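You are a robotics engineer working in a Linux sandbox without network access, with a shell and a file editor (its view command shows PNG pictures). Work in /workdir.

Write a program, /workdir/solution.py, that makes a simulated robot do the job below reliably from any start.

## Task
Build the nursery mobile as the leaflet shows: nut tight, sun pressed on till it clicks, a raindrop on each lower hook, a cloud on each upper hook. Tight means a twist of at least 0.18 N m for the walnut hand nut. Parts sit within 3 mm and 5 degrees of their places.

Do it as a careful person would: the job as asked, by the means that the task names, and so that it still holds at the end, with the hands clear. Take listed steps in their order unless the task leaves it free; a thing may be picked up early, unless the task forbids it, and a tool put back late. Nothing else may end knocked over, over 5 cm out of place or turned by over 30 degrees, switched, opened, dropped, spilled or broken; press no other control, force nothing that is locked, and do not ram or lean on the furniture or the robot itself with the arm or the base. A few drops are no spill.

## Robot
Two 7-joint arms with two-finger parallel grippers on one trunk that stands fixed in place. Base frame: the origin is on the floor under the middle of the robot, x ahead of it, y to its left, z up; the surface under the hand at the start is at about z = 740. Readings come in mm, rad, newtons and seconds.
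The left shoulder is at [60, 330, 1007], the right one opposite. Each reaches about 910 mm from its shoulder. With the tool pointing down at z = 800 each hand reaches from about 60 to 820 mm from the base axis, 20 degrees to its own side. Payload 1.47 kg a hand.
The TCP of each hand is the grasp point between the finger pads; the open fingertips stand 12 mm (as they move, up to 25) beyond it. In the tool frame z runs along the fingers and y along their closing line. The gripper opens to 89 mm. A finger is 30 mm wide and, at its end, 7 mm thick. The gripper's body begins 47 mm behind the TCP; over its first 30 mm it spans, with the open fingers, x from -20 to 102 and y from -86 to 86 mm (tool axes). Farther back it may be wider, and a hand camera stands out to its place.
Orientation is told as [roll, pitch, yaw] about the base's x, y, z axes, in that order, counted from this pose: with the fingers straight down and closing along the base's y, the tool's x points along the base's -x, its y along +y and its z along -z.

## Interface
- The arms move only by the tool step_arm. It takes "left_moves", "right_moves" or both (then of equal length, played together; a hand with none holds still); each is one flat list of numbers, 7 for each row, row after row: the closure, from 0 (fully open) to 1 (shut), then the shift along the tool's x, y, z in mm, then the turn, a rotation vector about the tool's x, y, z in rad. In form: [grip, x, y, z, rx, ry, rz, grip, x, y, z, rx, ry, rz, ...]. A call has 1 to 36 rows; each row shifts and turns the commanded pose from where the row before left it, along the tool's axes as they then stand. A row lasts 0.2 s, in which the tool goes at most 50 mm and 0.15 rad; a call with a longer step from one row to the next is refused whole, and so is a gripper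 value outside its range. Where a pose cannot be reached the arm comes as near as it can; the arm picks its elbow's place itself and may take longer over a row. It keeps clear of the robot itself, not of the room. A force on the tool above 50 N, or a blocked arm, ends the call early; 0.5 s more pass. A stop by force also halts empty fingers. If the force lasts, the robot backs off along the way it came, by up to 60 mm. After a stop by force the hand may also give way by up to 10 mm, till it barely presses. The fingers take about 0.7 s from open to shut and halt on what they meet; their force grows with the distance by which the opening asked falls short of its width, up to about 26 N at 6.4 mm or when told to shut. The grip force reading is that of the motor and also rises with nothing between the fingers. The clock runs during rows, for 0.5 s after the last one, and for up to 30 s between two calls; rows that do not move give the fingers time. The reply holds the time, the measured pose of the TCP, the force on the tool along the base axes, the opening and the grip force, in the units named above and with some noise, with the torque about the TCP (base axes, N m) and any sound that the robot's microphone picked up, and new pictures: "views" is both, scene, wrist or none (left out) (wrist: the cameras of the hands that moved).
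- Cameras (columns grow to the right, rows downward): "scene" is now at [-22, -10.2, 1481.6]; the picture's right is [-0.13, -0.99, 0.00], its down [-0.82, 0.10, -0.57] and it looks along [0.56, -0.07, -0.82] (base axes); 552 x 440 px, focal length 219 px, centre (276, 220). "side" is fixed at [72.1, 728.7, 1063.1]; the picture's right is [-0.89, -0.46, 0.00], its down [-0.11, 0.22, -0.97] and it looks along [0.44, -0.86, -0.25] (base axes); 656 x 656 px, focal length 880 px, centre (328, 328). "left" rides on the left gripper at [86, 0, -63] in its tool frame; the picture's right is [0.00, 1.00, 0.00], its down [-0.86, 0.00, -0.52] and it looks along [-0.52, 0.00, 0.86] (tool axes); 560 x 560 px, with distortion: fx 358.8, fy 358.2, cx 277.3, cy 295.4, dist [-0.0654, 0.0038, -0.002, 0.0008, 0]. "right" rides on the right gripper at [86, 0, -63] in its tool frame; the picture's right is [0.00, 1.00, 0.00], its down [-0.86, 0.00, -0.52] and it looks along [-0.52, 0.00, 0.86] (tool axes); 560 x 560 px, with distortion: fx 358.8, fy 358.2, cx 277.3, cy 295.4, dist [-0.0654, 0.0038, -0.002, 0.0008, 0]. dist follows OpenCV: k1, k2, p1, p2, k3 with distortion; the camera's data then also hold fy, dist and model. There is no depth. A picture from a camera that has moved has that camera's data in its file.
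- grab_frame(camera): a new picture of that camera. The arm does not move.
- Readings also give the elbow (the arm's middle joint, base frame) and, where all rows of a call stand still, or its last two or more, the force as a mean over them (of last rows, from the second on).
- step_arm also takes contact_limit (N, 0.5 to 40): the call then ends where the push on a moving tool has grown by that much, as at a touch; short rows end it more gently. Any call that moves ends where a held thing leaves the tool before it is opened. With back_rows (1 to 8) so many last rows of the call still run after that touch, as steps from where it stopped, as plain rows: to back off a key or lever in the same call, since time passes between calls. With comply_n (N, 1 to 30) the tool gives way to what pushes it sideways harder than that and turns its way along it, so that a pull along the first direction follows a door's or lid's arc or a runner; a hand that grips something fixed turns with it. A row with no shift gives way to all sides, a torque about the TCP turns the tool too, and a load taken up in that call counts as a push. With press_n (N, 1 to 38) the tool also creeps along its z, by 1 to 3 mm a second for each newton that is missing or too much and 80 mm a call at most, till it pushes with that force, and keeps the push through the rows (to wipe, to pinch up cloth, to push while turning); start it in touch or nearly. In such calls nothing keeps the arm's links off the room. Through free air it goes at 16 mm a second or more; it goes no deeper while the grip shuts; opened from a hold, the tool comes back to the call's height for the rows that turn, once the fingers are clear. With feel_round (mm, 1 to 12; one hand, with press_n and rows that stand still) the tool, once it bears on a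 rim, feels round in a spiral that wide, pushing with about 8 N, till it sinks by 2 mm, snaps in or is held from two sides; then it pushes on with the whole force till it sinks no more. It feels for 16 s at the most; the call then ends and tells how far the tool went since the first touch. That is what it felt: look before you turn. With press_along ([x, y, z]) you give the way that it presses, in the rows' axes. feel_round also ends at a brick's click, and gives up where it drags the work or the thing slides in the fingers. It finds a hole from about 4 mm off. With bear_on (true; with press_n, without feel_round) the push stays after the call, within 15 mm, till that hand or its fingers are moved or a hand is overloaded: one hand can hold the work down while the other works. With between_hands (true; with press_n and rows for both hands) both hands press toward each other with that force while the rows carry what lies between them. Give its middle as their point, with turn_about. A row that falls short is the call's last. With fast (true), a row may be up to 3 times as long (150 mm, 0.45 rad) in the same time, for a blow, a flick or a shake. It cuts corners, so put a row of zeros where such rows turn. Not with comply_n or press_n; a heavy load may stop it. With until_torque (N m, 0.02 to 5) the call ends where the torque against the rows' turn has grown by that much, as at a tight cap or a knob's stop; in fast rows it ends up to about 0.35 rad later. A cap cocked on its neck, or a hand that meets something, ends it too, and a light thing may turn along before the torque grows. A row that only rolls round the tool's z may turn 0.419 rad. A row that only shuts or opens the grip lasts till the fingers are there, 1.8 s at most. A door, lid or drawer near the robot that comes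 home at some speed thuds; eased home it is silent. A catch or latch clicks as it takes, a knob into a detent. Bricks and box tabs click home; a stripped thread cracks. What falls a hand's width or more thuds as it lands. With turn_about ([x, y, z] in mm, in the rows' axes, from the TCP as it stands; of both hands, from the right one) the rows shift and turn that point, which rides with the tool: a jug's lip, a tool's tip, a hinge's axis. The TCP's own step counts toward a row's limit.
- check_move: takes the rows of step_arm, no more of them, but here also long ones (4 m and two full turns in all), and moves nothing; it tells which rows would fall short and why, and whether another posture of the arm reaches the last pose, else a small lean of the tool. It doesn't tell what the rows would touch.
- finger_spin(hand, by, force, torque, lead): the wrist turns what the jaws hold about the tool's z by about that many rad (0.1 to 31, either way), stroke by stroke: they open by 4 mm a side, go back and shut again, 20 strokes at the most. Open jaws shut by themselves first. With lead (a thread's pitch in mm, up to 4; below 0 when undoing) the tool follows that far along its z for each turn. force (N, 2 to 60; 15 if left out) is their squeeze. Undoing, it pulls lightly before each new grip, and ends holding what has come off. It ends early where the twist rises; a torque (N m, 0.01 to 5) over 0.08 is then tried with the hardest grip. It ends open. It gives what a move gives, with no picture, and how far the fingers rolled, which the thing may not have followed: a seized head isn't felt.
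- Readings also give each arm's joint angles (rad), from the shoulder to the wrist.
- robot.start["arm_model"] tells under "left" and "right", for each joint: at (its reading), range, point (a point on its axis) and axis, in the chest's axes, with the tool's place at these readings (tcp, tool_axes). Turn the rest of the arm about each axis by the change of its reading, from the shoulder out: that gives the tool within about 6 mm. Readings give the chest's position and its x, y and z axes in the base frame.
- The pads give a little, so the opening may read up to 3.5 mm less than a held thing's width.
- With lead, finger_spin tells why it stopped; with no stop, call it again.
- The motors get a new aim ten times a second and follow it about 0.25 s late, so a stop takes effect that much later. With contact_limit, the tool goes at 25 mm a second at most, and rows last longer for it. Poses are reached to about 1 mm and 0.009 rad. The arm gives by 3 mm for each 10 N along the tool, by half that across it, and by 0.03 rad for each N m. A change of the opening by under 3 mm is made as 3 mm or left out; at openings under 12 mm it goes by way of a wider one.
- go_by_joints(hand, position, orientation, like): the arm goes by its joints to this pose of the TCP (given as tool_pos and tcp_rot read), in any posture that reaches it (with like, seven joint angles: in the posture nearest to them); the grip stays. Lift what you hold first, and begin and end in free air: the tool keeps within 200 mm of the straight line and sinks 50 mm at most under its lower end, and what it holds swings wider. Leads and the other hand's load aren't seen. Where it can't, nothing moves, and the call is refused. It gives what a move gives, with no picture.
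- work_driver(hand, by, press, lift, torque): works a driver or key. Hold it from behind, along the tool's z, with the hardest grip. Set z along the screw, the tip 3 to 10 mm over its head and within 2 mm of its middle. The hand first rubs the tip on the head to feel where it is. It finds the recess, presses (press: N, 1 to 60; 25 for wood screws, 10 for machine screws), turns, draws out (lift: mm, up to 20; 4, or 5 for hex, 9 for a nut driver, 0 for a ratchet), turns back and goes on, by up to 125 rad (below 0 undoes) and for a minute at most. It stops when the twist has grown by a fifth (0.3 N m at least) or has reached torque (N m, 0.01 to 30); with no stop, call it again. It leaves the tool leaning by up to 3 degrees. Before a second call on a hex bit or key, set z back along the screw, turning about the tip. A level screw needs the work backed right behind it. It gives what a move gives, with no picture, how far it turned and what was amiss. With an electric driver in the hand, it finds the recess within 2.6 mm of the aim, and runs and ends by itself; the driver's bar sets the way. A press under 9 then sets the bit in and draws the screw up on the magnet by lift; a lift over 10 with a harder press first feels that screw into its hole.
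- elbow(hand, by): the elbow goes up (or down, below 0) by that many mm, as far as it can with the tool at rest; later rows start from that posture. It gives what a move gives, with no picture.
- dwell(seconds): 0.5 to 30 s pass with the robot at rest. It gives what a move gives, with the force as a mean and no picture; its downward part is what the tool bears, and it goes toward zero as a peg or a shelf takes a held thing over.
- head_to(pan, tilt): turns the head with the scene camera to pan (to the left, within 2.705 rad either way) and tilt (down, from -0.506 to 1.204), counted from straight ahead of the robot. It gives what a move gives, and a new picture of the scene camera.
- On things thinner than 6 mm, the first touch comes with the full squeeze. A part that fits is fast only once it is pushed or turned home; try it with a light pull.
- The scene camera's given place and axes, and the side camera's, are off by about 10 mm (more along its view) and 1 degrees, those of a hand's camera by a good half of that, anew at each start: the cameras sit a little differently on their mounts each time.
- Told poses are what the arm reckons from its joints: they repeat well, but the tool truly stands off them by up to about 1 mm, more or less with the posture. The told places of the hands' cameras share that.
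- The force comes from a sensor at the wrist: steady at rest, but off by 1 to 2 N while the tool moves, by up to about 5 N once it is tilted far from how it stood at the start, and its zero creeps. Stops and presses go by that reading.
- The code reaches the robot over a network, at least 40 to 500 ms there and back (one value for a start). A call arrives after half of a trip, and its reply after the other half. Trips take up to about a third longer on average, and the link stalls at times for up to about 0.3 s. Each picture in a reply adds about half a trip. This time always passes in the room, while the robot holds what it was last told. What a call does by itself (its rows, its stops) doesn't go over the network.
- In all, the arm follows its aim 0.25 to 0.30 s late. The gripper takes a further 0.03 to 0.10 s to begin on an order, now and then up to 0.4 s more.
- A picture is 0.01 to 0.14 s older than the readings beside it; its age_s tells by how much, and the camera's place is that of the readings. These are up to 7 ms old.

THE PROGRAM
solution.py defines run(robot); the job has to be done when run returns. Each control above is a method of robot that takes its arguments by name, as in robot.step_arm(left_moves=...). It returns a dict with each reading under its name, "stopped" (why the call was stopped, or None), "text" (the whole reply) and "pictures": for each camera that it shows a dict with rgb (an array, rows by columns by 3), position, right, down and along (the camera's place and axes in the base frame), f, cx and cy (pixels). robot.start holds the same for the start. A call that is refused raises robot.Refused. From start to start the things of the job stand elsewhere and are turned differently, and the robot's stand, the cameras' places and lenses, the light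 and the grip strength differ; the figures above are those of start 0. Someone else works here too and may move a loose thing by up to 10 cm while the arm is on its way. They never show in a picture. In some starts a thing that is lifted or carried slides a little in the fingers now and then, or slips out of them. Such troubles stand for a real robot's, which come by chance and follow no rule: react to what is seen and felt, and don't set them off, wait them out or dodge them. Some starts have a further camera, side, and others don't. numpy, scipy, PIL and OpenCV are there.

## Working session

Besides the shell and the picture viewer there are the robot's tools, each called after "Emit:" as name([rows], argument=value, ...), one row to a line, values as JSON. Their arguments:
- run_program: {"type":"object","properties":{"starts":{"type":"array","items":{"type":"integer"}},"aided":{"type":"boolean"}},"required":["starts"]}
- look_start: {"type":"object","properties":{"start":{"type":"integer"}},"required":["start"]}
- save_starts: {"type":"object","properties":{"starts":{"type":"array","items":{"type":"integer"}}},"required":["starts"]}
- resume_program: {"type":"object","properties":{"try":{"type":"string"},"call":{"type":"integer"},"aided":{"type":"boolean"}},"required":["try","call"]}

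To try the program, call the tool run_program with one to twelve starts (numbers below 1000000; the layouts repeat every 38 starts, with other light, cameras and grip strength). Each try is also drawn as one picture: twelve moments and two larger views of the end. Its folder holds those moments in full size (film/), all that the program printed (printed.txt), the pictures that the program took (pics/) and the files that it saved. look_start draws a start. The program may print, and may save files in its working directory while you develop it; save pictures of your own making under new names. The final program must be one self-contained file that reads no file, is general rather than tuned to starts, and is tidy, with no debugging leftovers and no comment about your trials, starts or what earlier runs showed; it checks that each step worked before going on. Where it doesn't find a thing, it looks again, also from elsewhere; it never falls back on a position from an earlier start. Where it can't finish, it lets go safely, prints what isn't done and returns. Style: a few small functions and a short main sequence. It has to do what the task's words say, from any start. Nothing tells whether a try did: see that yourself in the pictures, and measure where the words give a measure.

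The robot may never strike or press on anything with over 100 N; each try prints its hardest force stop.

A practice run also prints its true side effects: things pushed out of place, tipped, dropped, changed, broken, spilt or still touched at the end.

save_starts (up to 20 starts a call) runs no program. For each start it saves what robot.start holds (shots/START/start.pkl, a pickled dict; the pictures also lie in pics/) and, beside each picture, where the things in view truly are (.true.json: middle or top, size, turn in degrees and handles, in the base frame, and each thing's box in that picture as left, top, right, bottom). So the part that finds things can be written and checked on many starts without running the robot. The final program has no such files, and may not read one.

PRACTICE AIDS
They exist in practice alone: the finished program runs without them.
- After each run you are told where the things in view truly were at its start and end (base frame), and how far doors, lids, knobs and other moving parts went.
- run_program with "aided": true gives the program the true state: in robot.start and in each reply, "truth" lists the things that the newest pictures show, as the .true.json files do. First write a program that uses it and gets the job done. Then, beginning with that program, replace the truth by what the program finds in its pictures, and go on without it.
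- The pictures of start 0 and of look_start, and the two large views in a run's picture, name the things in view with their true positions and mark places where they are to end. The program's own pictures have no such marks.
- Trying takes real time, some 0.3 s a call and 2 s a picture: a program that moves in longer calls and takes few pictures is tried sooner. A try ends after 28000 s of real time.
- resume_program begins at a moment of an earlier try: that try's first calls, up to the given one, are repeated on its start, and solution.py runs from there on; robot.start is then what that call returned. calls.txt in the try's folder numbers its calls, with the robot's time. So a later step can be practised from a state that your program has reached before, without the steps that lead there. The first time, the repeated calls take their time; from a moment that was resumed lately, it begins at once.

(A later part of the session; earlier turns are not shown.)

```bash
cd /workdir && export OMP_NUM_THREADS=1
f(){ grep -v "identify\|^[0-9]* [0-9]*s    " runs/034_start$1/notes.txt; }; f 26 | sed -n '/STEP 4/,$p' | cut -c1-200 | head -16; f 39 | grep -B3 -A8 "not in the hand" | cut -c1-200; f 36 | grep -B4 -A1 "missed" | cut -c1-200; f 33 | grep -A14 "STUCK" | cut -c1-180; f 28 | grep -A4 "STUCK" | cut -c1-180
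```

```text
90 168s === STEP 4 trials
90 168s aside teal ring [514.8 239.1 747. ] 15.22 [228.7 -64.5 747. ]
90 168s pick teal ring left [514.8 239.1 747. ] worth 14.88 grip body
97 181s   seen teal ring 0.93 [515.9 239.7 746.8] [ 1.1 0.6 -0.2 -0. -0. -0. ] TRUE e[-0.1 -0.3 -0.2] yaw 0 tilt 0/0
100 187s   shut 55.10 [-0.5 0.  0.4] [-0.5 0.  0.6 0.  0.2 0. ]
101 188s   learn 0.76 0.83 [-0.6 0.  0.  0.  0.1 0. ] TRUE e[-0.2 0.2 -0. ] yaw 0 tilt 0/0
109 208s   seen teal ring 0.85 [229.2 -64.7 746.3] [ 0.9 -1. -0.1 -0. -0.  0. ] TRUE e[ 0.2 0.3 -0.7] yaw 0 tilt 0/0
109 208s pick teal ring left [229.2 -64.7 746.3] worth 15.24 grip 0
113 211s TROUBLE go_by_joints was refused: it found no way there; nothing moved
131 240s aside sun [523. -22. 746.8] 14.90 [534.9 259.7 747. ]
131 240s pick sun left [523. -22. 746.8] worth 14.19 grip 0
137 253s   seen sun 0.76 [523. -22.3 747. ] [-0. -0.3 0.2 -0. -0. -1.1] TRUE e[-0.  0.7 -0. ] yaw -1 tilt 0/0
140 260s   shut 40.00 [-0.2 -0.4 1.2] [ 0.6 0.  0.4 -0. -0.1 0. ]
141 260s   learn 0.55 0.77 [ 0.8 -0.  0.  0.  0. -0. ] TRUE e[-0.5 0.1 0.5] yaw -0 tilt 0/0
148 278s   seen sun 0.70 [535.3 259.9 746.5] [ 0.4 1.6 -0.1 -0.  0.  2.8] TRUE e[ 0.3 -0.1 -0.5] yaw 3 tilt 0/0
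148 278s pick teal ring left [229.2 -64.7 746.3] worth 15.24 grip 0
125 216s   learn 0.83 0.84 [-1. -0. -0.  0.  0.1 -0. ] TRUE e[-0.6 -0.  0.1] yaw 0 tilt 0/0
129 228s HEARD thud
133 233s hold teal ring 55.50 0.00 slid 0.02 [-0.2 -0. -2.6 -0.  0.1 0. ] TRUE e[ 23.5 -64.1 258.4] yaw 0 tilt 0/47
133 233s TROUBLE the teal ring is not in the hand
153 266s inspect teal ring 0.41 0.45 TRUE e[-3.7 4.2 6. ] yaw 0 tilt 0/47
155 270s inspect teal ring 0.33 0.27 TRUE e[212.7 260.8 -19.7] yaw 0 tilt 2/47
175 305s POSTURE [-0.1 0.1 0.  2.2 -0.  0.9 -0.6] [ 0.1 0.1 -0.2 2.2 0.  0.9 -0.6]
176 306s inspect teal ring 0.36 0.19 TRUE e[147.7 261.8 -21.8] yaw 0 tilt 18/47
178 308s inspect teal ring 0.32 0.27 TRUE e[206.9 260.7 -30.4] yaw 0 tilt 20/47
182 316s POSTURE [ 0.2 0.  0.  2.1 -0.  1.1 0.2] [ 0.4 0. -0.2 2.1 0.  1.1 0.2]
196 335s TROUBLE no teal ring is to be seen
217 374s inspect teal ring 0.43 0.44 TRUE e[-2.  3.4 6. ] yaw 0 tilt 0/47
90 164s aside teal ring [615.9 289.5 747.2] 14.57 [ 328.1 -104.3 747. ]
90 164s pick teal ring left [615.9 289.5 747.2] worth 14.64 grip body
98 176s   seen teal ring 0.93 [616. 290.1 747. ] [ 0.  0.6 -0.2 -0. -0.  0. ] TRUE e[-0.  0.1 -0. ] yaw 0 tilt 0/0
101 183s   shut 63.60 [ 0.3 0.8 -0.2] [ 0.1 0. -0.5 0.  0. -0. ]
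102 184s TROUBLE the fingers missed the teal ring
122 216s aside red ring [404.8  4.7 747.1] 15.69 [ 328.1 -104.3 747. ]
143 268s TRIAL 3 err [-2.9 0.7 -0.2] nat [0. 0. 1.] gap 56.00 tilt0 0 STUCK
143 268s TROUBLE the teal ring does not go over the shoulder of the post
171 316s aside raindrop [304.5 61.6 746.5] 14.17 [ 223.2 -223.  747. ]
171 316s pick raindrop left [304.5 61.6 746.5] worth 14.17 grip 0
175 326s   seen raindrop 0.86 [304.7 61.5 746.5] [ 0.2 -0.1 0.  0. -0. -0. ] TRUE e[ 0.7 0.5 -0.5] yaw 0 tilt 0/0
178 332s   shut 2.40 [ 0.1 0.3 -0.2] [ 0.7 -0. -0.2 0.  0.2 0. ]
179 332s   learn 0.88 0.89 [ 0.4 -0.2 0.  0.1 0. -0. ] TRUE e[ 0.7 0.1 -0.5] yaw 0 tilt 0/0
187 352s   seen raindrop 0.85 [ 224.5 -222.1 747.2] [-0.1 0.7 0.  0. -0.  0.2] TRUE e[1.4 0.8 0.2] yaw 0 tilt 0/0
187 352s aside raindrop [304.9 -53.8 746.5] 15.81 [506.6 279.6 747. ]
187 352s pick raindrop left [304.9 -53.8 746.5] worth 14.60 grip 0
191 359s   seen raindrop 0.85 [306.3 -53.6 746.6] [ 1.4 0.2 0. -0. -0.  0.6] TRUE e[ 1.3 0.4 -0.4] yaw 0 tilt 0/0
194 365s   shut 2.40 [-0.2 0.5 0.1] [-0. -0. 0. 0. -0. 0.]
195 366s   learn 0.87 0.89 [ 0.6 -0.1 0.  0. -0. -0. ] TRUE e[ 0.6 0.2 -0.4] yaw 0 tilt 0/0
199 376s POSTURE [ 0.1 -0.1 0.  2.3 -0.  0.9 0.1] [ 0.3 -0.1 -0.2 2.3 -0.  0.9 0.1]
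204 388s   seen raindrop 0.86 [506.3 279.4 747. ] [-0.8 -0.3 0. -0. -0.  0.5] TRUE e[ 0.4 1.4 -0. ] yaw 0 tilt 0/0
229 376s TRIAL 0 err [-0.5 -0.3 -0.3] nat [ 1.3 -0.5 -3. ] gap 56.30 tilt0 0 STUCK
229 376s TROUBLE the teal ring does not go over the shoulder of the post
250 414s POSTURE [ 0.5 -0.  0.  2.1 0.  0.7 -0.1] [ 0.3 -0.  0.2 2.1 0.  0.7 -0.1]
252 420s POSTURE [ 0.4 -0.1 0.  2. -0.1 0.9 0. ] [ 0.3 -0.1 0.2 2. -0.1 0.9 0. ]
254 425s inspect teal ring 0.32 0.16 TRUE e[-187.2 -323.6 -109.2] yaw 0 tilt 12/28
```

```bash
cd /workdir; wc -l src/*.py; cat src/10_geometry.py src/20_camera.py src/30_shapes.py
```

```text
  147 src/10_geometry.py
  168 src/20_camera.py
  187 src/30_shapes.py
  105 src/35_find.py
  116 src/40_arm.py
  219 src/50_plan.py
  177 src/60_look.py
  229 src/70_handle.py
  208 src/80_steps.py
 1556 total
"""Builds the nursery mobile with both arms, guided by the hand cameras and the wrist force.

Lengths are in mm and angles in rad. A pose is a 4 x 4 matrix in the robot's base frame.
A part's own frame has its origin in the middle of its foot and z upward.
"""
from contextlib import suppress
from dataclasses import dataclass, field, replace

import cv2
import numpy as np
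from scipy.ndimage import gaussian_filter1d
from scipy.sparse.csgraph import dijkstra
from scipy.spatial.distance import cdist
from scipy.spatial.transform import Rotation

BOARD, TABLE = 747., 740.
WALL = -625.
DOWN = np.diag([-1., 1., -1., 1.])
UP = np.array([0., 0., 1.])


class Trouble(Exception):
    """A step did not work out as planned."""


# ---------------------------------------------------------------- poses

def pose(x=0., y=0., z=0., yaw=0., pitch=0., roll=0.):
    out = np.eye(4)
    out[:3, :3] = Rotation.from_euler('xyz', [roll, pitch, yaw]).as_matrix()
    out[:3, 3] = x, y, z
    return out


def nudged(start, steps):
    """The poses got by shifting start and turning it about its origin, in base axes."""
    steps = np.atleast_2d(steps)
    out = np.tile(start, (len(steps), 1, 1))
    out[:, :3, 3] += steps[:, :3]
    out[:, :3, :3] = Rotation.from_rotvec(steps[:, 3:]).as_matrix() @ start[:3, :3]
    return out


def difference(a, b):
    """The step by which nudged() leads from pose b to pose a."""
    turn = a[..., :3, :3] @ np.swapaxes(b[..., :3, :3], -1, -2)
    return np.concatenate([a[..., :3, 3] - b[..., :3, 3], Rotation.from_matrix(turn).as_rotvec()], -1)


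def carried(poses, points):
    return points @ np.swapaxes(poses[..., :3, :3], -1, -2) + poses[..., None, :3, 3]


def inverse(matrix):
    return np.linalg.inv(matrix)


def size(vectors):
    return np.linalg.norm(vectors, axis=-1)


def unit(vectors):
    return vectors / np.maximum(size(vectors), 1e-9)[..., None]


def angles(count):
    return np.arange(count) * 2 * np.pi / count


def heading(matrix):
    return np.arctan2(matrix[1, 0], matrix[0, 0])


def tilt(matrix):
    return np.arccos(np.clip(matrix[2, 2], -1, 1))


def gap_between(a, b):
    return size(a[:3, 3] - b[:3, 3])


def fingertip(gap):
    return np.sqrt(55 ** 2 - (gap / 2 - 9) ** 2) - 30


def hand_boxes(gap):
    """Low and high corners of boxes round the gripper, in the tool frame. The first four are the fingers."""
    tip, half, wide = fingertip(gap), gap / 2, min(90, 54 + gap / 2)
    return np.array([[-15.5, half, tip - 11, 15.5, half + 7, tip], [-15.5, -half - 7, tip - 11, 15.5, -half, tip],
                     [-15.5, half, tip - 62, 15.5, half + 14, tip - 11],
                     [-15.5, -half - 14, tip - 62, 15.5, -half, tip - 11],
                     [-22, -wide, -104, 22, wide, -42], [-28, -55, -150, 28, 55, -47], [-61, -21, -125, -25, 21, -81],
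                     [73, -16, -107, 113, 16, -58], [25, -12, -140, 80, 12, -85]]).reshape(-1, 2, 3)


def corners(boxes):
    return np.stack([boxes[:, [i, j, k], [0, 1, 2]] for i in (0, 1) for j in (0, 1) for k in (0, 1)], 1)


class Chain:
    """Kinematics of one arm, for many postures at once. The third joint stays at zero: elbow up."""

    def __init__(self, model, chest):
        self.zero, self.range = np.array(model['at']), np.array(model['range'])
        self.point, self.axis = np.array(model['point']) + chest, unit(np.array(model['axis']))
        self.tool = pose(*(np.array(model['tcp']) + chest))
        self.tool[:3, :3] = Rotation.from_matrix(np.transpose(model['tool_axes'])).as_matrix()

    def forward(self, joints):
        """Tool poses, and a point on each joint's axis with that axis."""
        joints = np.atleast_2d(joints)
        link, points, axes = np.tile(np.eye(4), (len(joints), 1, 1)), [], []
        for point, axis, angle in zip(self.point, self.axis, (joints - self.zero).T):
            points.append(carried(link, point[None])[:, 0])
            axes.append(link[:, :3, :3] @ axis)
            link = link @ nudged(pose(*point), np.outer(angle, np.r_[0, 0, 0, axis])) @ pose(*-point)
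        return link @ self.tool, np.stack(points, 1), np.stack(axes, 1)

    def solve(self, tools):
        """Postures for these tool poses; NaN where there is none well within the joints' ranges."""
        tools = np.reshape(tools, (-1, 4, 4))
        joints = np.tile([0., 0., 0., 1.6, 0., 1.2, 0.], (len(tools), 1))
        reach = tools[:, :3, 3] - 150 * tools[:, :3, 2] - self.point[0]
        joints[:, 0] = np.arctan2(reach[:, 1], reach[:, 0]) * self.axis[0, 2]
        now, _, axes = self.forward(joints)
        flat = np.cross(np.cross(axes[:, 6], tools[:, :3, 0]), axes[:, 6])
        joints[:, 6] = np.arctan2((np.cross(now[:, :3, 0], flat) * axes[:, 6]).sum(1), (now[:, :3, 0] * flat).sum(1))
        weight = np.array([1, 1, 1, 300, 300, 300])
        for _ in range(25):
            now, points, axes = self.forward(joints)
            error = difference(tools, now) * weight
            jacobian = np.concatenate([np.cross(axes, now[:, None, :3, 3] - points), axes], 2) * weight
            jacobian[:, 2] = 0
            step = np.linalg.solve(jacobian @ np.swapaxes(jacobian, 1, 2) + 50 * np.eye(7),
                                   jacobian @ error[..., None])[..., 0]
            joints += step / np.maximum(1, abs(step).max(1) / .4)[:, None]
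        joints[:, 6] = (joints[:, 6] + np.pi) % (2 * np.pi) - np.pi
        within = (joints > self.range[:, 0] + .15) & (joints < self.range[:, 1] - .15)
        good = (size(error) < 1) & within.all(1) & (joints[:, 3] > .5) & (abs(joints[:, 4]) < 1.7)
        return np.where(good[:, None], joints, np.nan)

    def around(self, joints):
        """This posture and others near it, with the tool more or less raised."""
        random = np.random.default_rng(0)
        steps = random.normal([0, 0, 110, 0, 0, 0], [60, 60, 40, .15, .15, .3], (150, 6)) * random.uniform(.1, 2, (150, 1))
        postures = self.solve(nudged(self.forward(joints)[0][0], steps))
        return np.vstack([postures[abs(postures - joints).max(1) < 1.5], joints])


# ---------------------------------------------------------------- fitting shapes to pictures

NOMINAL_MOUNT = pose(86, 0, -63, np.pi / 2, 0, np.radians(-31.13))


class Shape:
    """Probes on a thing's outline: rows of point, tangent, radius, colour weights and the number of a hull.

    A probe's edge lies its radius off the point, across the tangent as the camera sees it. The colour weights
    make the inside brighter than the outside. The probes of a hull count only on its convex silhouette.
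    """

    def __init__(self, *probes):
        self.probes = np.vstack(probes)
        self.point, self.tangent, self.radius, self.colour, hull = np.hsplit(self.probes, [3, 6, 7, 13])
        self.groups = 1. * (self.colour[:, None] == np.unique(self.colour, axis=0)).all(2)
        balls = np.hstack([self.point, self.radius]).round(2)
        self.balls = np.unique(balls, axis=0)
        self.hulls = [(members, np.unique(balls[members], axis=0).astype(np.float32))
                      for members in hull.T == np.unique(hull[hull > 0])[:, None]]


def weighed(change, colours):
    """How much of a change of colour is of the wanted sort. Two sets of weights are tried."""
    return np.maximum((change * colours[..., :3]).sum(-1), (change * colours[..., 3:]).sum(-1))


class View:
    """A picture of a hand camera, with the place that it was taken from."""

    def __init__(self, picture, tool, mount, gap):
        self.picture, self.tool, self.mount, self.gap, self.camera = picture, tool, mount, gap, tool @ mount
        self.eye = self.camera[:3, 3]
        self.image = cv2.GaussianBlur(picture['rgb'].astype(np.float32), (0, 0), .7) + 8
        self.free = np.zeros(self.image.shape[:2], np.uint8)
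        self.free[5:-50, 5:-5] = 1
        for box in corners(hand_boxes(gap)[:4]):
            cv2.fillConvexPoly(self.free, cv2.convexHull(self.pixels(carried(tool, box)).astype(np.int32)), 0)

    def in_hand(self):
        """The same picture, for poses that are told in the tool's frame."""
        return View(self.picture, np.eye(4), self.mount, self.gap)

    def pixels(self, points):
        local = (points - self.eye) @ self.camera[:3, :3]
        depth = np.maximum(local[..., 2], .6 * size(local[..., :2]) + 1)
        x, y, lens = local[..., 0] / depth, local[..., 1] / depth, self.picture
        k1, k2, p1, p2, k3 = lens['dist']
        r = x * x + y * y
        gain = 1 + r * (k1 + r * (k2 + r * k3))
        return np.stack([lens['cx'] + lens['f'] * (x * gain + 2 * p1 * x * y + p2 * (r + 2 * x * x)),
                         lens['cy'] + lens['fy'] * (y * gain + p1 * (r + 2 * y * y) + 2 * p2 * x * y)], -1)

    def sample(self, pixels, layer=None):
        layer = self.image if layer is None else layer
        return cv2.remap(layer, pixels.astype(np.float32), None, cv2.INTER_LINEAR,
                         borderMode=cv2.BORDER_REPLICATE)

    def shows(self, point):
        return self.sample(self.pixels(point)[None, None], self.free)[0, 0] > 0

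    def outline(self, shape, poses):
        """For each pose and probe: its pixel, the pixels per mm outward, and whether it can be seen."""
        points = carried(poses, shape.point)
        normals = unit(np.cross(points - self.eye, shape.tangent @ np.swapaxes(poses[:, :3, :3], 1, 2)))
        edge = points + shape.radius * normals
        spots = self.pixels(edge)
        seen = self.sample(spots, self.free) > 0
        for members, balls in shape.hulls:
            own = (normals[:, members] @ poses[:, :3, :3]).astype(np.float32)
            reach = (own * shape.point[members]).sum(2) + 1.25 * shape.radius[members, 0]
            seen[:, members] &= reach > (own @ balls[:, :3].T + balls[:, 3]).max(2) - .3
        return spots, self.pixels(edge + normals) - spots, seen

    def contrast(self, shape, poses, width):
        """For each pose and probe: how clearly there is an edge of the right colour, and whether it can be seen."""
        spots, outward, seen = self.outline(shape, poses)
        width = np.maximum(width, 1.8 / size(outward))
        depth = np.minimum(np.where(shape.radius.T > 0, shape.radius.T, np.inf), width)
        inside = self.sample(spots - outward * depth[..., None])
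        outside = self.sample(spots + outward * width[..., None])
        return np.tanh(4 * weighed((inside - outside) / (inside + outside), shape.colour)) * seen, seen

    def edges(self, spots, normals, colours, reach):
        """How far along its normal each probe's nearest clear edge lies, in pixels, and how clear it is."""
        along = np.arange(-reach - 3, reach + 3.01, .25)
        line = spots[:, None] + along[:, None] * normals[:, None]
        sideways = normals[:, None, ::-1] * [1.5, -1.5]
        strip = self.sample(line) + self.sample(line + sideways) + self.sample(line - sideways)
        slope = weighed(-4 * gaussian_filter1d(strip / strip.mean(1, keepdims=True), 2.5, 1, 1), colours[:, None])
        best, row = np.argmax((slope * np.exp(-.5 * (along / reach) ** 2))[:, 12:-12], 1) + 12, np.arange(len(spots))
        for _ in range(4):
            best += np.argmax([slope[row, best + step] for step in (-1, 0, 1)], 0) - 1
        before, peak, after = (slope[row, best + step] for step in (-1, 0, 1))
        return along[best] + np.clip((before - after) / np.minimum(before - 2 * peak + after, -1e-6), -2, 2) / 8, peak

    def traced(self, shape, where):
        """The visible probes of a shape at this pose, each put on the edge next to it."""
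        spots, outward, seen = (values[0] for values in self.outline(shape, where[None]))
        offset, clear = self.edges(spots, unit(outward), shape.colour, 4)
        normals = unit(np.cross(shape.point - carried(inverse(where), self.eye[None]), shape.tangent))
        points = shape.point + normals * (offset * (clear > .04) / size(outward))[:, None]
        return Shape(np.column_stack([points, shape.probes[:, 3:-1], 0 * offset])[seen])


def match(sights, poses, width=1.):
    """How well a shape lies on edges in the views, from 0 to 1, for each pose. Each of its colours has to fit."""
    sums = counts = 0
    for view, shape in sights:
        values, seen = view.contrast(shape, np.reshape(poses, (-1, 4, 4)), width)
        sums, counts = sums + values @ shape.groups, counts + seen @ shape.groups
    return ((counts * np.sqrt(np.maximum(sums / (counts + 1), 0))).sum(1) / (counts.sum(1) + 1.5)) ** 2


def stirred(start, frame, steps):
    """The poses got by moving start along and about the axes of a frame."""
    return frame @ nudged(np.eye(4), steps) @ inverse(frame) @ start


def refine(sights, start, frame, freedom, reaches=(5, 3, 2, 1.5)):
    """The pose near start that puts the probes on the edges. Freedom: how far it may move in the frame's axes."""
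    small = np.array([.1, .1, .1, .001, .001, .001])
    total, hold = np.zeros(6), 1 / np.array(freedom) ** 2
    for reach in reaches:
        poses, rows = stirred(start, frame, total + np.vstack([np.zeros(6), np.diag(small)])), []
        for view, shape in sights:
            spots, outward, seen = view.outline(shape, poses)
            normals = unit(outward[0])
            offset, clear = view.edges(spots[0], normals, shape.colour, reach)
            slopes = ((spots[1:] - spots[0]) * normals).sum(2).T / small
            rows.append(np.column_stack([slopes, offset, np.clip(clear * 12 - .3, 0, 1) * seen[0]]))
        slopes, offset, trust = np.hsplit(np.vstack(rows), [6, 7])
        step = np.zeros(6)
        for _ in range(5):
            weighted = slopes * trust / (1 + ((offset - slopes @ step[:, None]) / (reach / 2)) ** 2) / reach
            step = np.linalg.solve(weighted.T @ slopes + np.diag(hold), weighted.T @ offset[:, 0] - hold * total)
        total += step
    return stirred(start, frame, total)[0]


def explore(sights, guesses, pivot, spread, widths=(3., 2., 1.3)):
    """The best pose bred from the guesses, by shifting them and turning them about a point of the shape."""
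    random, poses = np.random.default_rng(0), np.reshape(guesses, (-1, 4, 4))
    for turn, width in enumerate(widths):
        parents = poses[np.arange(max(len(poses), 400)) % len(poses)]
        frames = np.tile(np.eye(4), (len(parents), 1, 1))
        frames[:, :3, 3] = carried(parents, np.array([pivot]))[:, 0]
        steps = random.normal(size=(len(parents), 6)) * spread * .5 ** turn
        steps[:len(poses)] = 0
        poses = stirred(parents, frames, steps)
        poses = poses[np.argsort(-match(sights, poses, width))[:16]]
    return poses[0]


def fit(sights, guesses, height, spread, freedom):
    """The best pose of a shape and how well it matches; it turns about the point at this height of its axis.

    A single guess is only refined, unless another pose matches better, the more so the farther off it is.
    """
    starts = [explore(sights, guesses, height * UP, spread)] + [guesses] * (np.ndim(guesses) == 2)
    poses = [refine(sights, start, pose(*carried(start, height * UP[None])[0]), np.maximum(freedom, 1e-4))
             for start in starts]
    qualities = match(sights, poses)
    jump = gap_between(poses[0] @ pose(z=height), poses[-1] @ pose(z=height))
    best = np.argmax(qualities + (.05 + .02 * jump) * np.arange(len(poses)))
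    return poses[best], qualities[best]


# ---------------------------------------------------------------- what the things look like

BRASS, YELLOW, BLUE, WHITE = (.3, 1.4, -1.7) * 2, (1.5, .2, -1.8) * 2, (-2, 1, .7) * 2, (-2.6, 0, 2.9, .5, .5, .5)
TEAL, RED, DARK, LIGHT = (-1.7, .8, .6) * 2, (1.6, -2.2, .2) * 2, (0, -1.2, -.4) * 2, (1.5, 1.5, 1.5) * 2
STEEL, BEECH = (-1.5, 0, 1.7, -.6, -.6, -.2), (2.5, -1.5, -1.8, 1.6, .6, .3)
WALNUT, HOLLOW = (0, -1.2, -.4, .6, .3, .1), (-1.6, 2.2, -.2, -.5, -.7, -.5)


def probes(points, tangents, radius, colour, hull=0):
    points, tangents = np.broadcast_arrays(np.atleast_2d(points), tangents)
    return np.column_stack([points, unit(tangents), np.tile([radius, *colour, hull], (len(points), 1))])


def edge(start, end, count, colour, radius=0., hull=0):
    share = (np.arange(count)[:, None] + .5) / count
    return probes(np.multiply(start, 1 - share) + np.multiply(end, share), np.subtract(end, start), radius, colour, hull)


def rod(start, end, radius, count, colour, hull=0):
    return np.vstack([edge(a, b, count, colour, radius, hull) for a, b in ((start, end), (end, start))])


def circle(radius, height, colour, count=20, hull=0):
    c, s = np.cos(angles(count)), np.sin(angles(count))
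    return probes(np.column_stack([radius * c, radius * s, 0 * c + height]), np.column_stack([-s, c, 0 * c]),
                  0, colour, hull)


def square(width, height, colour, count=3, hull=0):
    points = np.array([[1, 1, 0], [-1, 1, 0], [-1, -1, 0], [1, -1, 0]]) * width / 2 + height * UP
    return np.vstack([edge(points[i - 1], points[i], count, colour, hull=hull) for i in range(4)])


def ball(centre, radius, colour, count=24, hull=1):
    height = np.linspace(-1, 1, count + 2)[1:-1]
    around, flat = np.arange(count) * 2.39996, np.sqrt(1 - height ** 2)
    return probes(centre, np.column_stack([flat * np.cos(around), flat * np.sin(around), height]), radius, colour, hull)


def moved(where, rows):
    return np.column_stack([carried(where, rows[:, :3]), rows[:, 3:6] @ where[:3, :3].T, rows[:, 6:]])


def solid(rim, low, high):
    """The rims of an upright body between two heights, from a function that gives a rim at a height."""
    rims, middle = np.vstack([rim((high - low) / 2), rim((low - high) / 2)]), pose(z=(low + high) / 2)
    return np.vstack([moved(middle, rims), moved(middle @ pose(roll=np.pi), rims)])


def cylinder(radius, low, high, colour, count=20, hull=1):
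    return solid(lambda height: circle(radius, height, colour, count, hull), low, high)


def block(width, low, high, colour, count=3, hull=1):
    sides = [rod((x, y, low), (x, y, high), 0, count, colour, hull)
             for x in (-width / 2, width / 2) for y in (-width / 2, width / 2)]
    return np.vstack([solid(lambda height: square(width, height, colour, count, hull), low, high), *sides])


def eye(height):
    ring = circle(9.3, 0, BRASS, 14)
    ring[:, 6] = 1.15
    return np.vstack([moved(pose(z=height, roll=side * np.pi / 2), ring) for side in (-1, 1)])


def hooks(hollow, yaw):
    """Four wires, each with a dip at this distance from the middle and a ball beyond it."""
    bends = [(19, 0, 11), (hollow - 18, 0, 11), (hollow, 0, 3), (hollow + 12, 0, 11)]
    wire = np.vstack([rod(a, b, 1.7, count, BRASS) for a, b, count in zip(bends, bends[1:], (4, 2, 2))]
                     + [ball((hollow + 15, 0, 15.5), 2.7, BRASS, 6, 0)])
    return np.vstack([moved(pose(yaw=yaw + turn), wire) for turn in angles(4)])


def fingers(gap):
    """The edges of both fingers that the hand camera sees against the room."""
    lines = [((15.6, 2.8, -1.8), (15.6, 6.2, -1.8), 3), ((15.6, 6.9, -3.5), (15.6, 6.9, -14 if gap > 30 else -10), 5),
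             ((-10, 0, -.7), (11, 0, -.7), 6), ((-14.8, 0, -33), (-14.8, 0, -7), 8)]
    if gap < 50:
        lines.append(((7.9, 13.8, -15), (7.9, 13.8, -29), 5))
    shift, mirror = np.array([0, gap / 2, np.sqrt(55.45 ** 2 - (gap / 2 - 8.96) ** 2) - 30.45]), np.array([1, -1, 1])
    return Shape(*(edge(b + shift, a + shift, count, DARK) for a, b, count in lines),
                 *(edge((a + shift) * mirror, (b + shift) * mirror, count, DARK) for a, b, count in lines))


def grip(height, wide, tight, width, lean=0., at=(0, 0), yaw=0.):
    """A grip that has the part's axis, at this height, at (x, z) of the tool. A lean below 0 lowers the camera."""
    return Grip(pose(z=height, yaw=yaw, pitch=lean) @ DOWN @ pose(-at[0], 0, -at[1]), wide, tight, width)


def side_grips(height, wide, tight, width, yaw=0.):
    """Grips from above, straight or leaning, in which the fingertips reach down to this height."""
    return [grip(height + 15.5 * abs(lean), wide, tight, width, lean, (0, fingertip(width)), yaw) for lean in (0, .27, -.27)]


def eye_grips(height):
    """Grips that pinch the rim of an ornament's eye with a corner of the pads and leave its hole free."""
    return [grip(height, 20, 0, 2.4, lean, (20.3, 26)) for lean in (0, .3, -.3, .55, -.55)]


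@dataclass(eq=False)
class Grip:
    """The tool's pose in the part's frame, the openings to come with and to hold with, and the part's width.

    The part is raised straight up by the lift. After a short lift it is drawn out along the fingers.
    """
    tool: np.ndarray
    wide: float
    tight: float
    width: float
    lift: float = 80.


@dataclass
class Bulge:
    """A place to take a part by however it rests, and the ways that the hand may be turned there."""
    centre: tuple
    tight: float
    width: float
    turns: tuple = (0.,)


@dataclass(eq=False)
class Kind:
    """A sort of thing. Its spot (colour, inner and outer radius, height) is what gives it away from afar.

    A thing that can topple has the tilts at which it comes to rest, and may show another spot when it has fallen.
    The first of its bulges is the one to stand it up by.
    """
    name: str
    shape: Shape
    spot: tuple
    grips: list = field(default_factory=list)
    symmetry: int = 0
    eye: float = 0.
    tilts: tuple = ()
    fallen: tuple = None
    body: tuple = ()
    spare_grips: list = field(default_factory=list)


@dataclass(eq=False)
class Part:
    kind: Kind
    pose: np.ndarray = None
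    mounted: bool = False


STUD = np.vstack([rod((0, 0, 195), (0, 0, 205), 3.8, 6, STEEL), circle(3, 207, STEEL, 8)])
SHAFT = Shape(STUD, block(10, 115, 178, BEECH, 5))
BASE = Kind('base', Shape(square(16.3, 24, DARK, 6), circle(64, 22, LIGHT, 24)), (DARK, 3, 18, 26), symmetry=4)
POST = Kind('post', Shape(STUD, rod((0, 0, 180), (0, 0, 194), 3.8, 4, STEEL), block(10, 98, 177, BEECH, 4),
                          rod((0, 0, 25), (0, 0, 96), 12, 6, BEECH), cylinder(11.8, 20, 97, BEECH, 16, 2)),
            (BEECH, 6, 20, 100), side_grips(150, 36, 0, 10), 4)
HOLDER = Kind('holder', Shape(block(49.8, 0, 20, DARK)), (DARK, 19, 42, 15), symmetry=4)
TEAL_RING = Kind('teal ring', Shape(cylinder(28.6, 0, 10, TEAL, 28)), (TEAL, 22, 37, 7), [grip(5, 70, 56, 58, -.68, (10.5, 20))],
                 spare_grips=side_grips(2, 70, 55, 58))
LARGE_CROSS = Kind('large cross', Shape(hooks(80, 0), square(10.5, 14, DARK, 4)), (DARK, 1, 11, 16),
                   side_grips(1.6, 46, 0, 33.5, np.pi / 4), 4)
SLEEVE = Kind('sleeve', Shape(cylinder(10.8, 0, 44, WHITE), rod((0, 0, 4), (0, 0, 42), 11, 4, WHITE), circle(7.4, 44, DARK, 14)),
              (DARK, 3, 9.3, 46), side_grips(28, 38, 0, 22), tilts=(1.57,), fallen=(WHITE, 5, 30, 22), 
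              body=[Bulge((0, 0, 7), 0, 22)])
SMALL_CROSS = Kind('small cross', Shape(hooks(58, np.pi / 4), square(10.6, 14, DARK), cylinder(16.6, 0, 14, DARK)),
                   (DARK, 11, 26, 9), side_grips(1.6, 46, 0, 33.5), 4)
RED_RING = Kind('red ring', Shape(cylinder(13.6, .2, 9.7, RED, 32), circle(7.7, 10, HOLLOW, 14)), (RED, 10, 21, 7), side_grips(1.5, 44, 0, 28))
NUT = Kind('nut', Shape(cylinder(14.6, .3, 14, WALNUT, 24), circle(4.1, 14, STEEL, 12)), (DARK, 9, 23, 9),
           side_grips(1.6, 46, 0, 29.5))
SUN = Kind('sun', Shape(ball((0, 0, 15), 16.4, YELLOW, 40),
                        *(moved(pose(yaw=turn), ball((18.4, 0, 15), 4.1, YELLOW)) for turn in angles(10))),
           (YELLOW, 12, 30, 15), side_grips(3.6, 58, 39.5, 43), 10, tilts=(.7, 1.5))
DROP = Kind('raindrop', Shape(ball((0, 0, 11), 12.6, BLUE, 36), ball((0, 0, 34), 2.8, BLUE, 12), eye(53),
                              rod((0, 0, 39), (0, 0, 43), 1, 1, BRASS)), (BLUE, 7, 24, 12), eye_grips(53), 2, 53,
            (1.7, 1.3), body=[Bulge((0, 0, 11), 19.5, 25, (0, .6, -.6))])
CLOUD = Kind('cloud', Shape(ball((-14.5, 0, 9), 9.7, WHITE, 24), ball((14.5, 0, 9), 9.7, WHITE, 24),
                            ball((0, 0, 17.5), 10.7, WHITE, 36), eye(44), rod((0, 0, 30), (0, 0, 34), 1, 1, BRASS)),
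             (WHITE, 6, 32, 12), eye_grips(44), 2, 44, (1.7, 1.3), 
             body=[Bulge((0, 0, 9), 41, 48), Bulge((0, 0, 9), 38, 46, (.45, -.45)),
                   *(Bulge((x, 0, 12), 16, 24, (1.57,)) for x in (-18.5, 18.5))])

# The parts of the stack in the leaflet's order, with the heights over the post's foot where each is let go and ends.
STACK = {POST: (0, 0), TEAL_RING: (20, 20), LARGE_CROSS: (142, 98), SLEEVE: (112, 112), SMALL_CROSS: (156, 156),
         RED_RING: (170, 170), NUT: (187.2, 180), SUN: (199.4, 198)}
# For parts that need their own: the force that ends a push, its stride, and how far short of its seat it may end.
TOUCH = {POST: (6., 2., 9), RED_RING: (3.5, 2.5, 5), SUN: (1.5, 1., 4)}
# For each sort of ornament: its cross, the distance of the hooks' dips from the post, and the first hook's bearing.
HOOKS = {DROP: (LARGE_CROSS, 80, 0), CLOUD: (SMALL_CROSS, 58, np.pi / 4)}
```

```bash
cd /workdir; cat src/35_find.py src/40_arm.py
```

```text
# ---------------------------------------------------------------- finding things in pictures

GRID, FOUND, SURE = 2., .4, .58


def grid(frame, xs, ys):
    x, y = np.meshgrid(np.arange(*xs, GRID), np.arange(*ys, GRID))
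    return carried(frame, np.stack([x, y, 0 * x], -1))


def ground(frame, points):
    """Height of the board or the table under these points."""
    local = carried(inverse(frame), np.atleast_2d(points))
    return np.where((local[..., 0] > -207) & (abs(local[..., 1]) < 302), BOARD, TABLE)


def floor_under(frame, points):
    """The points of the table, the board or the mobile's base that lie under these."""
    height = np.where(size(points[..., :2] - frame[:2, 3]) < 62, BOARD + 24, ground(frame, points))
    return points * [1, 1, 0] + height.reshape(*points.shape[:-1], 1) * UP


def lowest(kind, poses):
    return (carried(poses, kind.shape.balls[:, :3])[..., 2] - kind.shape.balls[:, 3]).min(-1)


def spot(part):
    return carried(part.pose, part.kind.spot[3] * UP[None])[0]


def stands(part):
    return tilt(part.pose) < .05 and part.pose[2, 3] < BOARD + 5


def lies(part):
    return bool(part.kind.body) and tilt(part.pose) > .7


def patches(views, area, colour, inner, outer, height):
    """Points of the area (a grid) over which something stands out to all sides as this spot would, best first."""
    points, responses = area + height * UP, []
    around = np.column_stack([np.cos(angles(12)), np.sin(angles(12))]) / GRID
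    for view in views:
        pixels = view.pixels(points)
        shade = cv2.GaussianBlur(np.log(view.sample(pixels)), (0, 0), 1)
        inside, outside = ([np.roll(shade, np.rint(way * radius).astype(int), (0, 1)) for way in around]
                           for radius in (inner, outer))
        hidden = (view.sample(pixels, view.free) == 0) | (unit(view.eye - points)[..., 2] < .6)
        contrast = (np.subtract(inside, outside) @ np.float32(colour).reshape(2, 3).T).max(-1)
        responses.append(np.ma.masked_array(np.sort(contrast, 0)[1:5].mean(0), hidden))
    response = cv2.GaussianBlur(np.ma.median(np.ma.stack(responses), 0).filled(0).astype(np.float32), (0, 0), 1.5)
    peaks = (response == cv2.dilate(response, np.ones((13, 13)))) & (response > .08)
    return area[peaks][np.argsort(-response[peaks])]


def best_sights(views, kind, point):
    showing = [view for view in views if view.shows(point)]
    showing.sort(key=lambda view: size(view.eye - point) / max(unit(view.eye - point)[2], .1))
    return [(view, kind.shape) for view in showing[:3]]


def scattered(poses, shifts):
    return np.concatenate([pose(x, y) @ np.reshape(poses, (-1, 4, 4)) for x in shifts for y in shifts])


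def locate(views, kind, point, frame):
    """The pose of a thing of this kind that rests near a point of the floor, and how well it matches."""
    height, turn = kind.spot[3], .05 * bool(kind.symmetry)
    sights = best_sights(views, kind, point + height * UP)
    if not sights:
        return None, 0.
    yaws = angles(8 * kind.symmetry)[:8] if kind.symmetry else [0.]
    upright = scattered([pose(*point, yaw) for yaw in yaws], range(-15, 16, 5))
    results = [fit(sights, upright, height, [2, 2, 0, 0, 0, turn], [6, 6, .4, 0, 0, turn * 4])]
    if abs(abs(carried(inverse(frame), point[None])[0, 1]) - 310) < 35:
        results.append(fit(sights, upright, height, [2, 2, 3, .2, .2, turn], [6, 6, 4, .2, .2, turn * 4]))
    if kind.tilts:
        middle, rolls = (kind.fallen or kind.spot)[3], angles(8)[:4 if kind is DROP else 1] + np.pi / 2
        rests = [pose(pitch=lean) @ pose(z=-middle, yaw=roll) for lean in kind.tilts for roll in rolls]
        toppled = scattered([pose(*point, yaw) @ rests for yaw in angles(32)], (-8, 0, 8))
        toppled[:, 2, 3] += point[2] - 1 - lowest(kind, toppled)
        results.append(fit(sights, toppled, middle, [2.5, 2.5, .5, .1, .1, .1], [6, 6, 1.5, .2, .2, .2]))
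    return max(results, key=lambda result: result[1] + .04 * (result is results[0]))


def refit(part, views):
    """The pose of a part that is believed to be near its place, and how well it matches."""
    turn, free = .04 * bool(part.kind.symmetry), not stands(part)
    sights = [(view, part.kind.shape) for view in views]
    spread = np.array([2.5, 2.5, 1.5 * free, .04 * free, .04 * free, turn * (1 + 2 * free)])
    freedom = spread * [1.6, 1.6, 2, 5, 5, 6] + [0, 0, .3, 0, 0, 0]
    rolls = angles(8)[[0, 1, 2, -1]] if part.kind is DROP and free else [0.]
    return max((fit(sights, part.pose @ pose(yaw=roll), part.kind.spot[3], spread, freedom) for roll in rolls),
               key=lambda result: result[1])


def find_again(part, views):
    where, quality = refit(part, views)
    record('pick', views=views, kind=part.kind.name, prior=part.pose, fit=where)  #DBG
    note('  seen', part.kind.name, quality, where[:3, 3], difference(where, part.pose), true_error(part, where))  #DBG
    if quality < .33:
        raise Trouble(f'the {part.kind.name} is not where it was')
    part.pose = where


# ---------------------------------------------------------------- arms

class Arm:
    def __init__(self, robot, side):
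        self.robot, self.side = robot, side
        self.chain = Chain(robot.start['arm_model'][side], np.array(robot.start['chest position']))
        self.rest = pose(290, self.chain.point[0, 1], 1230, np.pi) @ DOWN
        self.mount = NOMINAL_MOUNT
        self.opening, self.trail = 89., []
        self.load = self.grip = self.hold = self.outline = self.origin = None
        self.read(robot.start)

    def read(self, reply):
        roll, pitch, yaw = reply[self.side + '_tcp_rot']
        self.tool = pose(*reply[self.side + '_tool_pos'], yaw, pitch, roll) @ DOWN
        self.joints = np.array(reply[self.side + '_joint angles'])
        self.force = np.array(reply[self.side + '_wrist_force'])
        self.gap = reply[self.side + '_finger_gap']
        return reply

    def call(self, control, **arguments):
        try:
            return self.read(getattr(self.robot, control)(**arguments))
        except self.robot.Refused as refusal:
            raise Trouble(f'{control} was refused: {refusal}') from refusal

    def play(self, steps, **options):
        """Plays shifts and turns along the tool's axes, at the present opening."""
        rows = np.column_stack([np.full(len(steps), 1 - self.opening / 89), steps])
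        for first in range(0, len(rows), 36):
            reply = self.call('step_arm', **{self.side + '_moves': rows[first:first + 36].ravel().tolist()}, **options)
            if reply['stopped']:
                break
        return reply

    def wait(self, rows=1, **options):
        return self.play(np.zeros((rows, 6)), **options)

    def line(self, target, limit=None, stride=25.):
        """Moves the tool straight to a pose, or till it touches something, and tells whether it got there.

        The report of a lost load doesn't end the move: soft things give it when they flex. The hold is seen later.
        """
        for _ in range(4):
            whole = difference(target, self.tool)
            count = int(max(size(whole[:3]) / stride, size(whole[3:]) / .1)) + 1
            way = nudged(self.tool, np.outer(np.arange(count + 1) / count, whole))
            options = {'contact_limit': limit} if limit else {}
            stopped = self.play(difference(inverse(way[:-1]) @ way[1:], np.eye(4)), **options)['stopped']
            if 'left the tool' not in (stopped or ''):
                break
        return not stopped

    def glide(self, *targets, limit=5., stride=25.):
        """Straight moves into a narrow place, which have to meet nothing. The way back is kept."""
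        for target in targets:
            self.trail.append(self.tool)
            self.line(target, limit, stride)
            if gap_between(self.tool, target) > 3:
                raise Trouble(f'the {self.side} hand was held up')

    def withdraw(self):
        while self.trail:
            self.line(self.trail.pop(), 12.)

    def spread(self, opening):
        self.opening = opening
        self.wait(2)

    def has(self, width):
        """Whether the fingers stand as they would on a thing of this width."""
        return .6 * width < self.gap < width + 3.5

    def release(self, back=75):
        """Opens the fingers and draws them back, by that much or as far as the arm reaches."""
        self.spread(self.grip.wide)
        backs = self.tool @ [pose(z=-back * share) for share in (1, .75, .53, .33)]
        self.load, self.trail = None, [backs[np.argmin(np.isnan(self.chain.solve(backs)[:, 0]))]]
        self.withdraw()

    def swing(self, *postures):
        """Goes from posture to posture by the joints, in pieces short enough to keep to the straight way."""
        for goal in postures:
            count = int(np.ceil(abs(goal - self.joints).max() / 1.5 - .01))
            for posture in np.linspace(self.joints, goal, count + 1)[1:]:
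                tool = self.chain.forward(posture)[0][0]
                angle = Rotation.from_matrix((tool @ DOWN)[:3, :3]).as_euler('xyz')
                for _ in range(2):
                    reply = self.call('go_by_joints', hand=self.side, position=tool[:3, 3].tolist(),
                                      orientation=angle.tolist(), like=posture.tolist())
                    if 'left the tool' not in (reply['stopped'] or ''):
                        break
                note('POSTURE', posture, self.joints) if abs(posture - self.joints).max() > .15 else None  #DBG
                if gap_between(self.tool, tool) > 8:
                    raise Trouble(f'the {self.side} arm fell short: {reply["stopped"]}')

    def look(self):
        picture = self.wait(views='wrist')['pictures'][self.side]
        return View(picture, self.tool, self.mount, self.gap)

    def limbs(self, joints):
        """The tool poses, and balls round the forearm and wrist, for these postures."""
        tools, points, axes = self.chain.forward(joints)
        offsets = np.array([(0, 0), (0, 55), (60, 62), (70, 0), (120, 52), (150, 10), (210, 0), (275, 0)])
        forearm = points[:, 4, None] + np.sign(self.rest[1, 3]) * offsets @ axes[:, 4:6]
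        centres = np.concatenate([points[:, 3, None], forearm, carried(tools, np.outer([-175, -215, -260], UP))], 1)
        return tools, centres, np.array([60., 54., 50., 50., 50., 50., 56., 56., 56., 48., 48., 52.])

    def balls(self):
        """Balls round the arm and hand as they stand."""
        _, centres, radii = self.limbs(self.joints)
        boxes = corners(hand_boxes(self.opening))
        hand = carried(self.tool, np.unique((boxes[:, None] + boxes[:, :, None]).reshape(-1, 3) / 2, axis=0))
        return np.vstack([np.column_stack([centres[0], radii]), np.column_stack([hand, np.full(len(hand), 2.)])])
```

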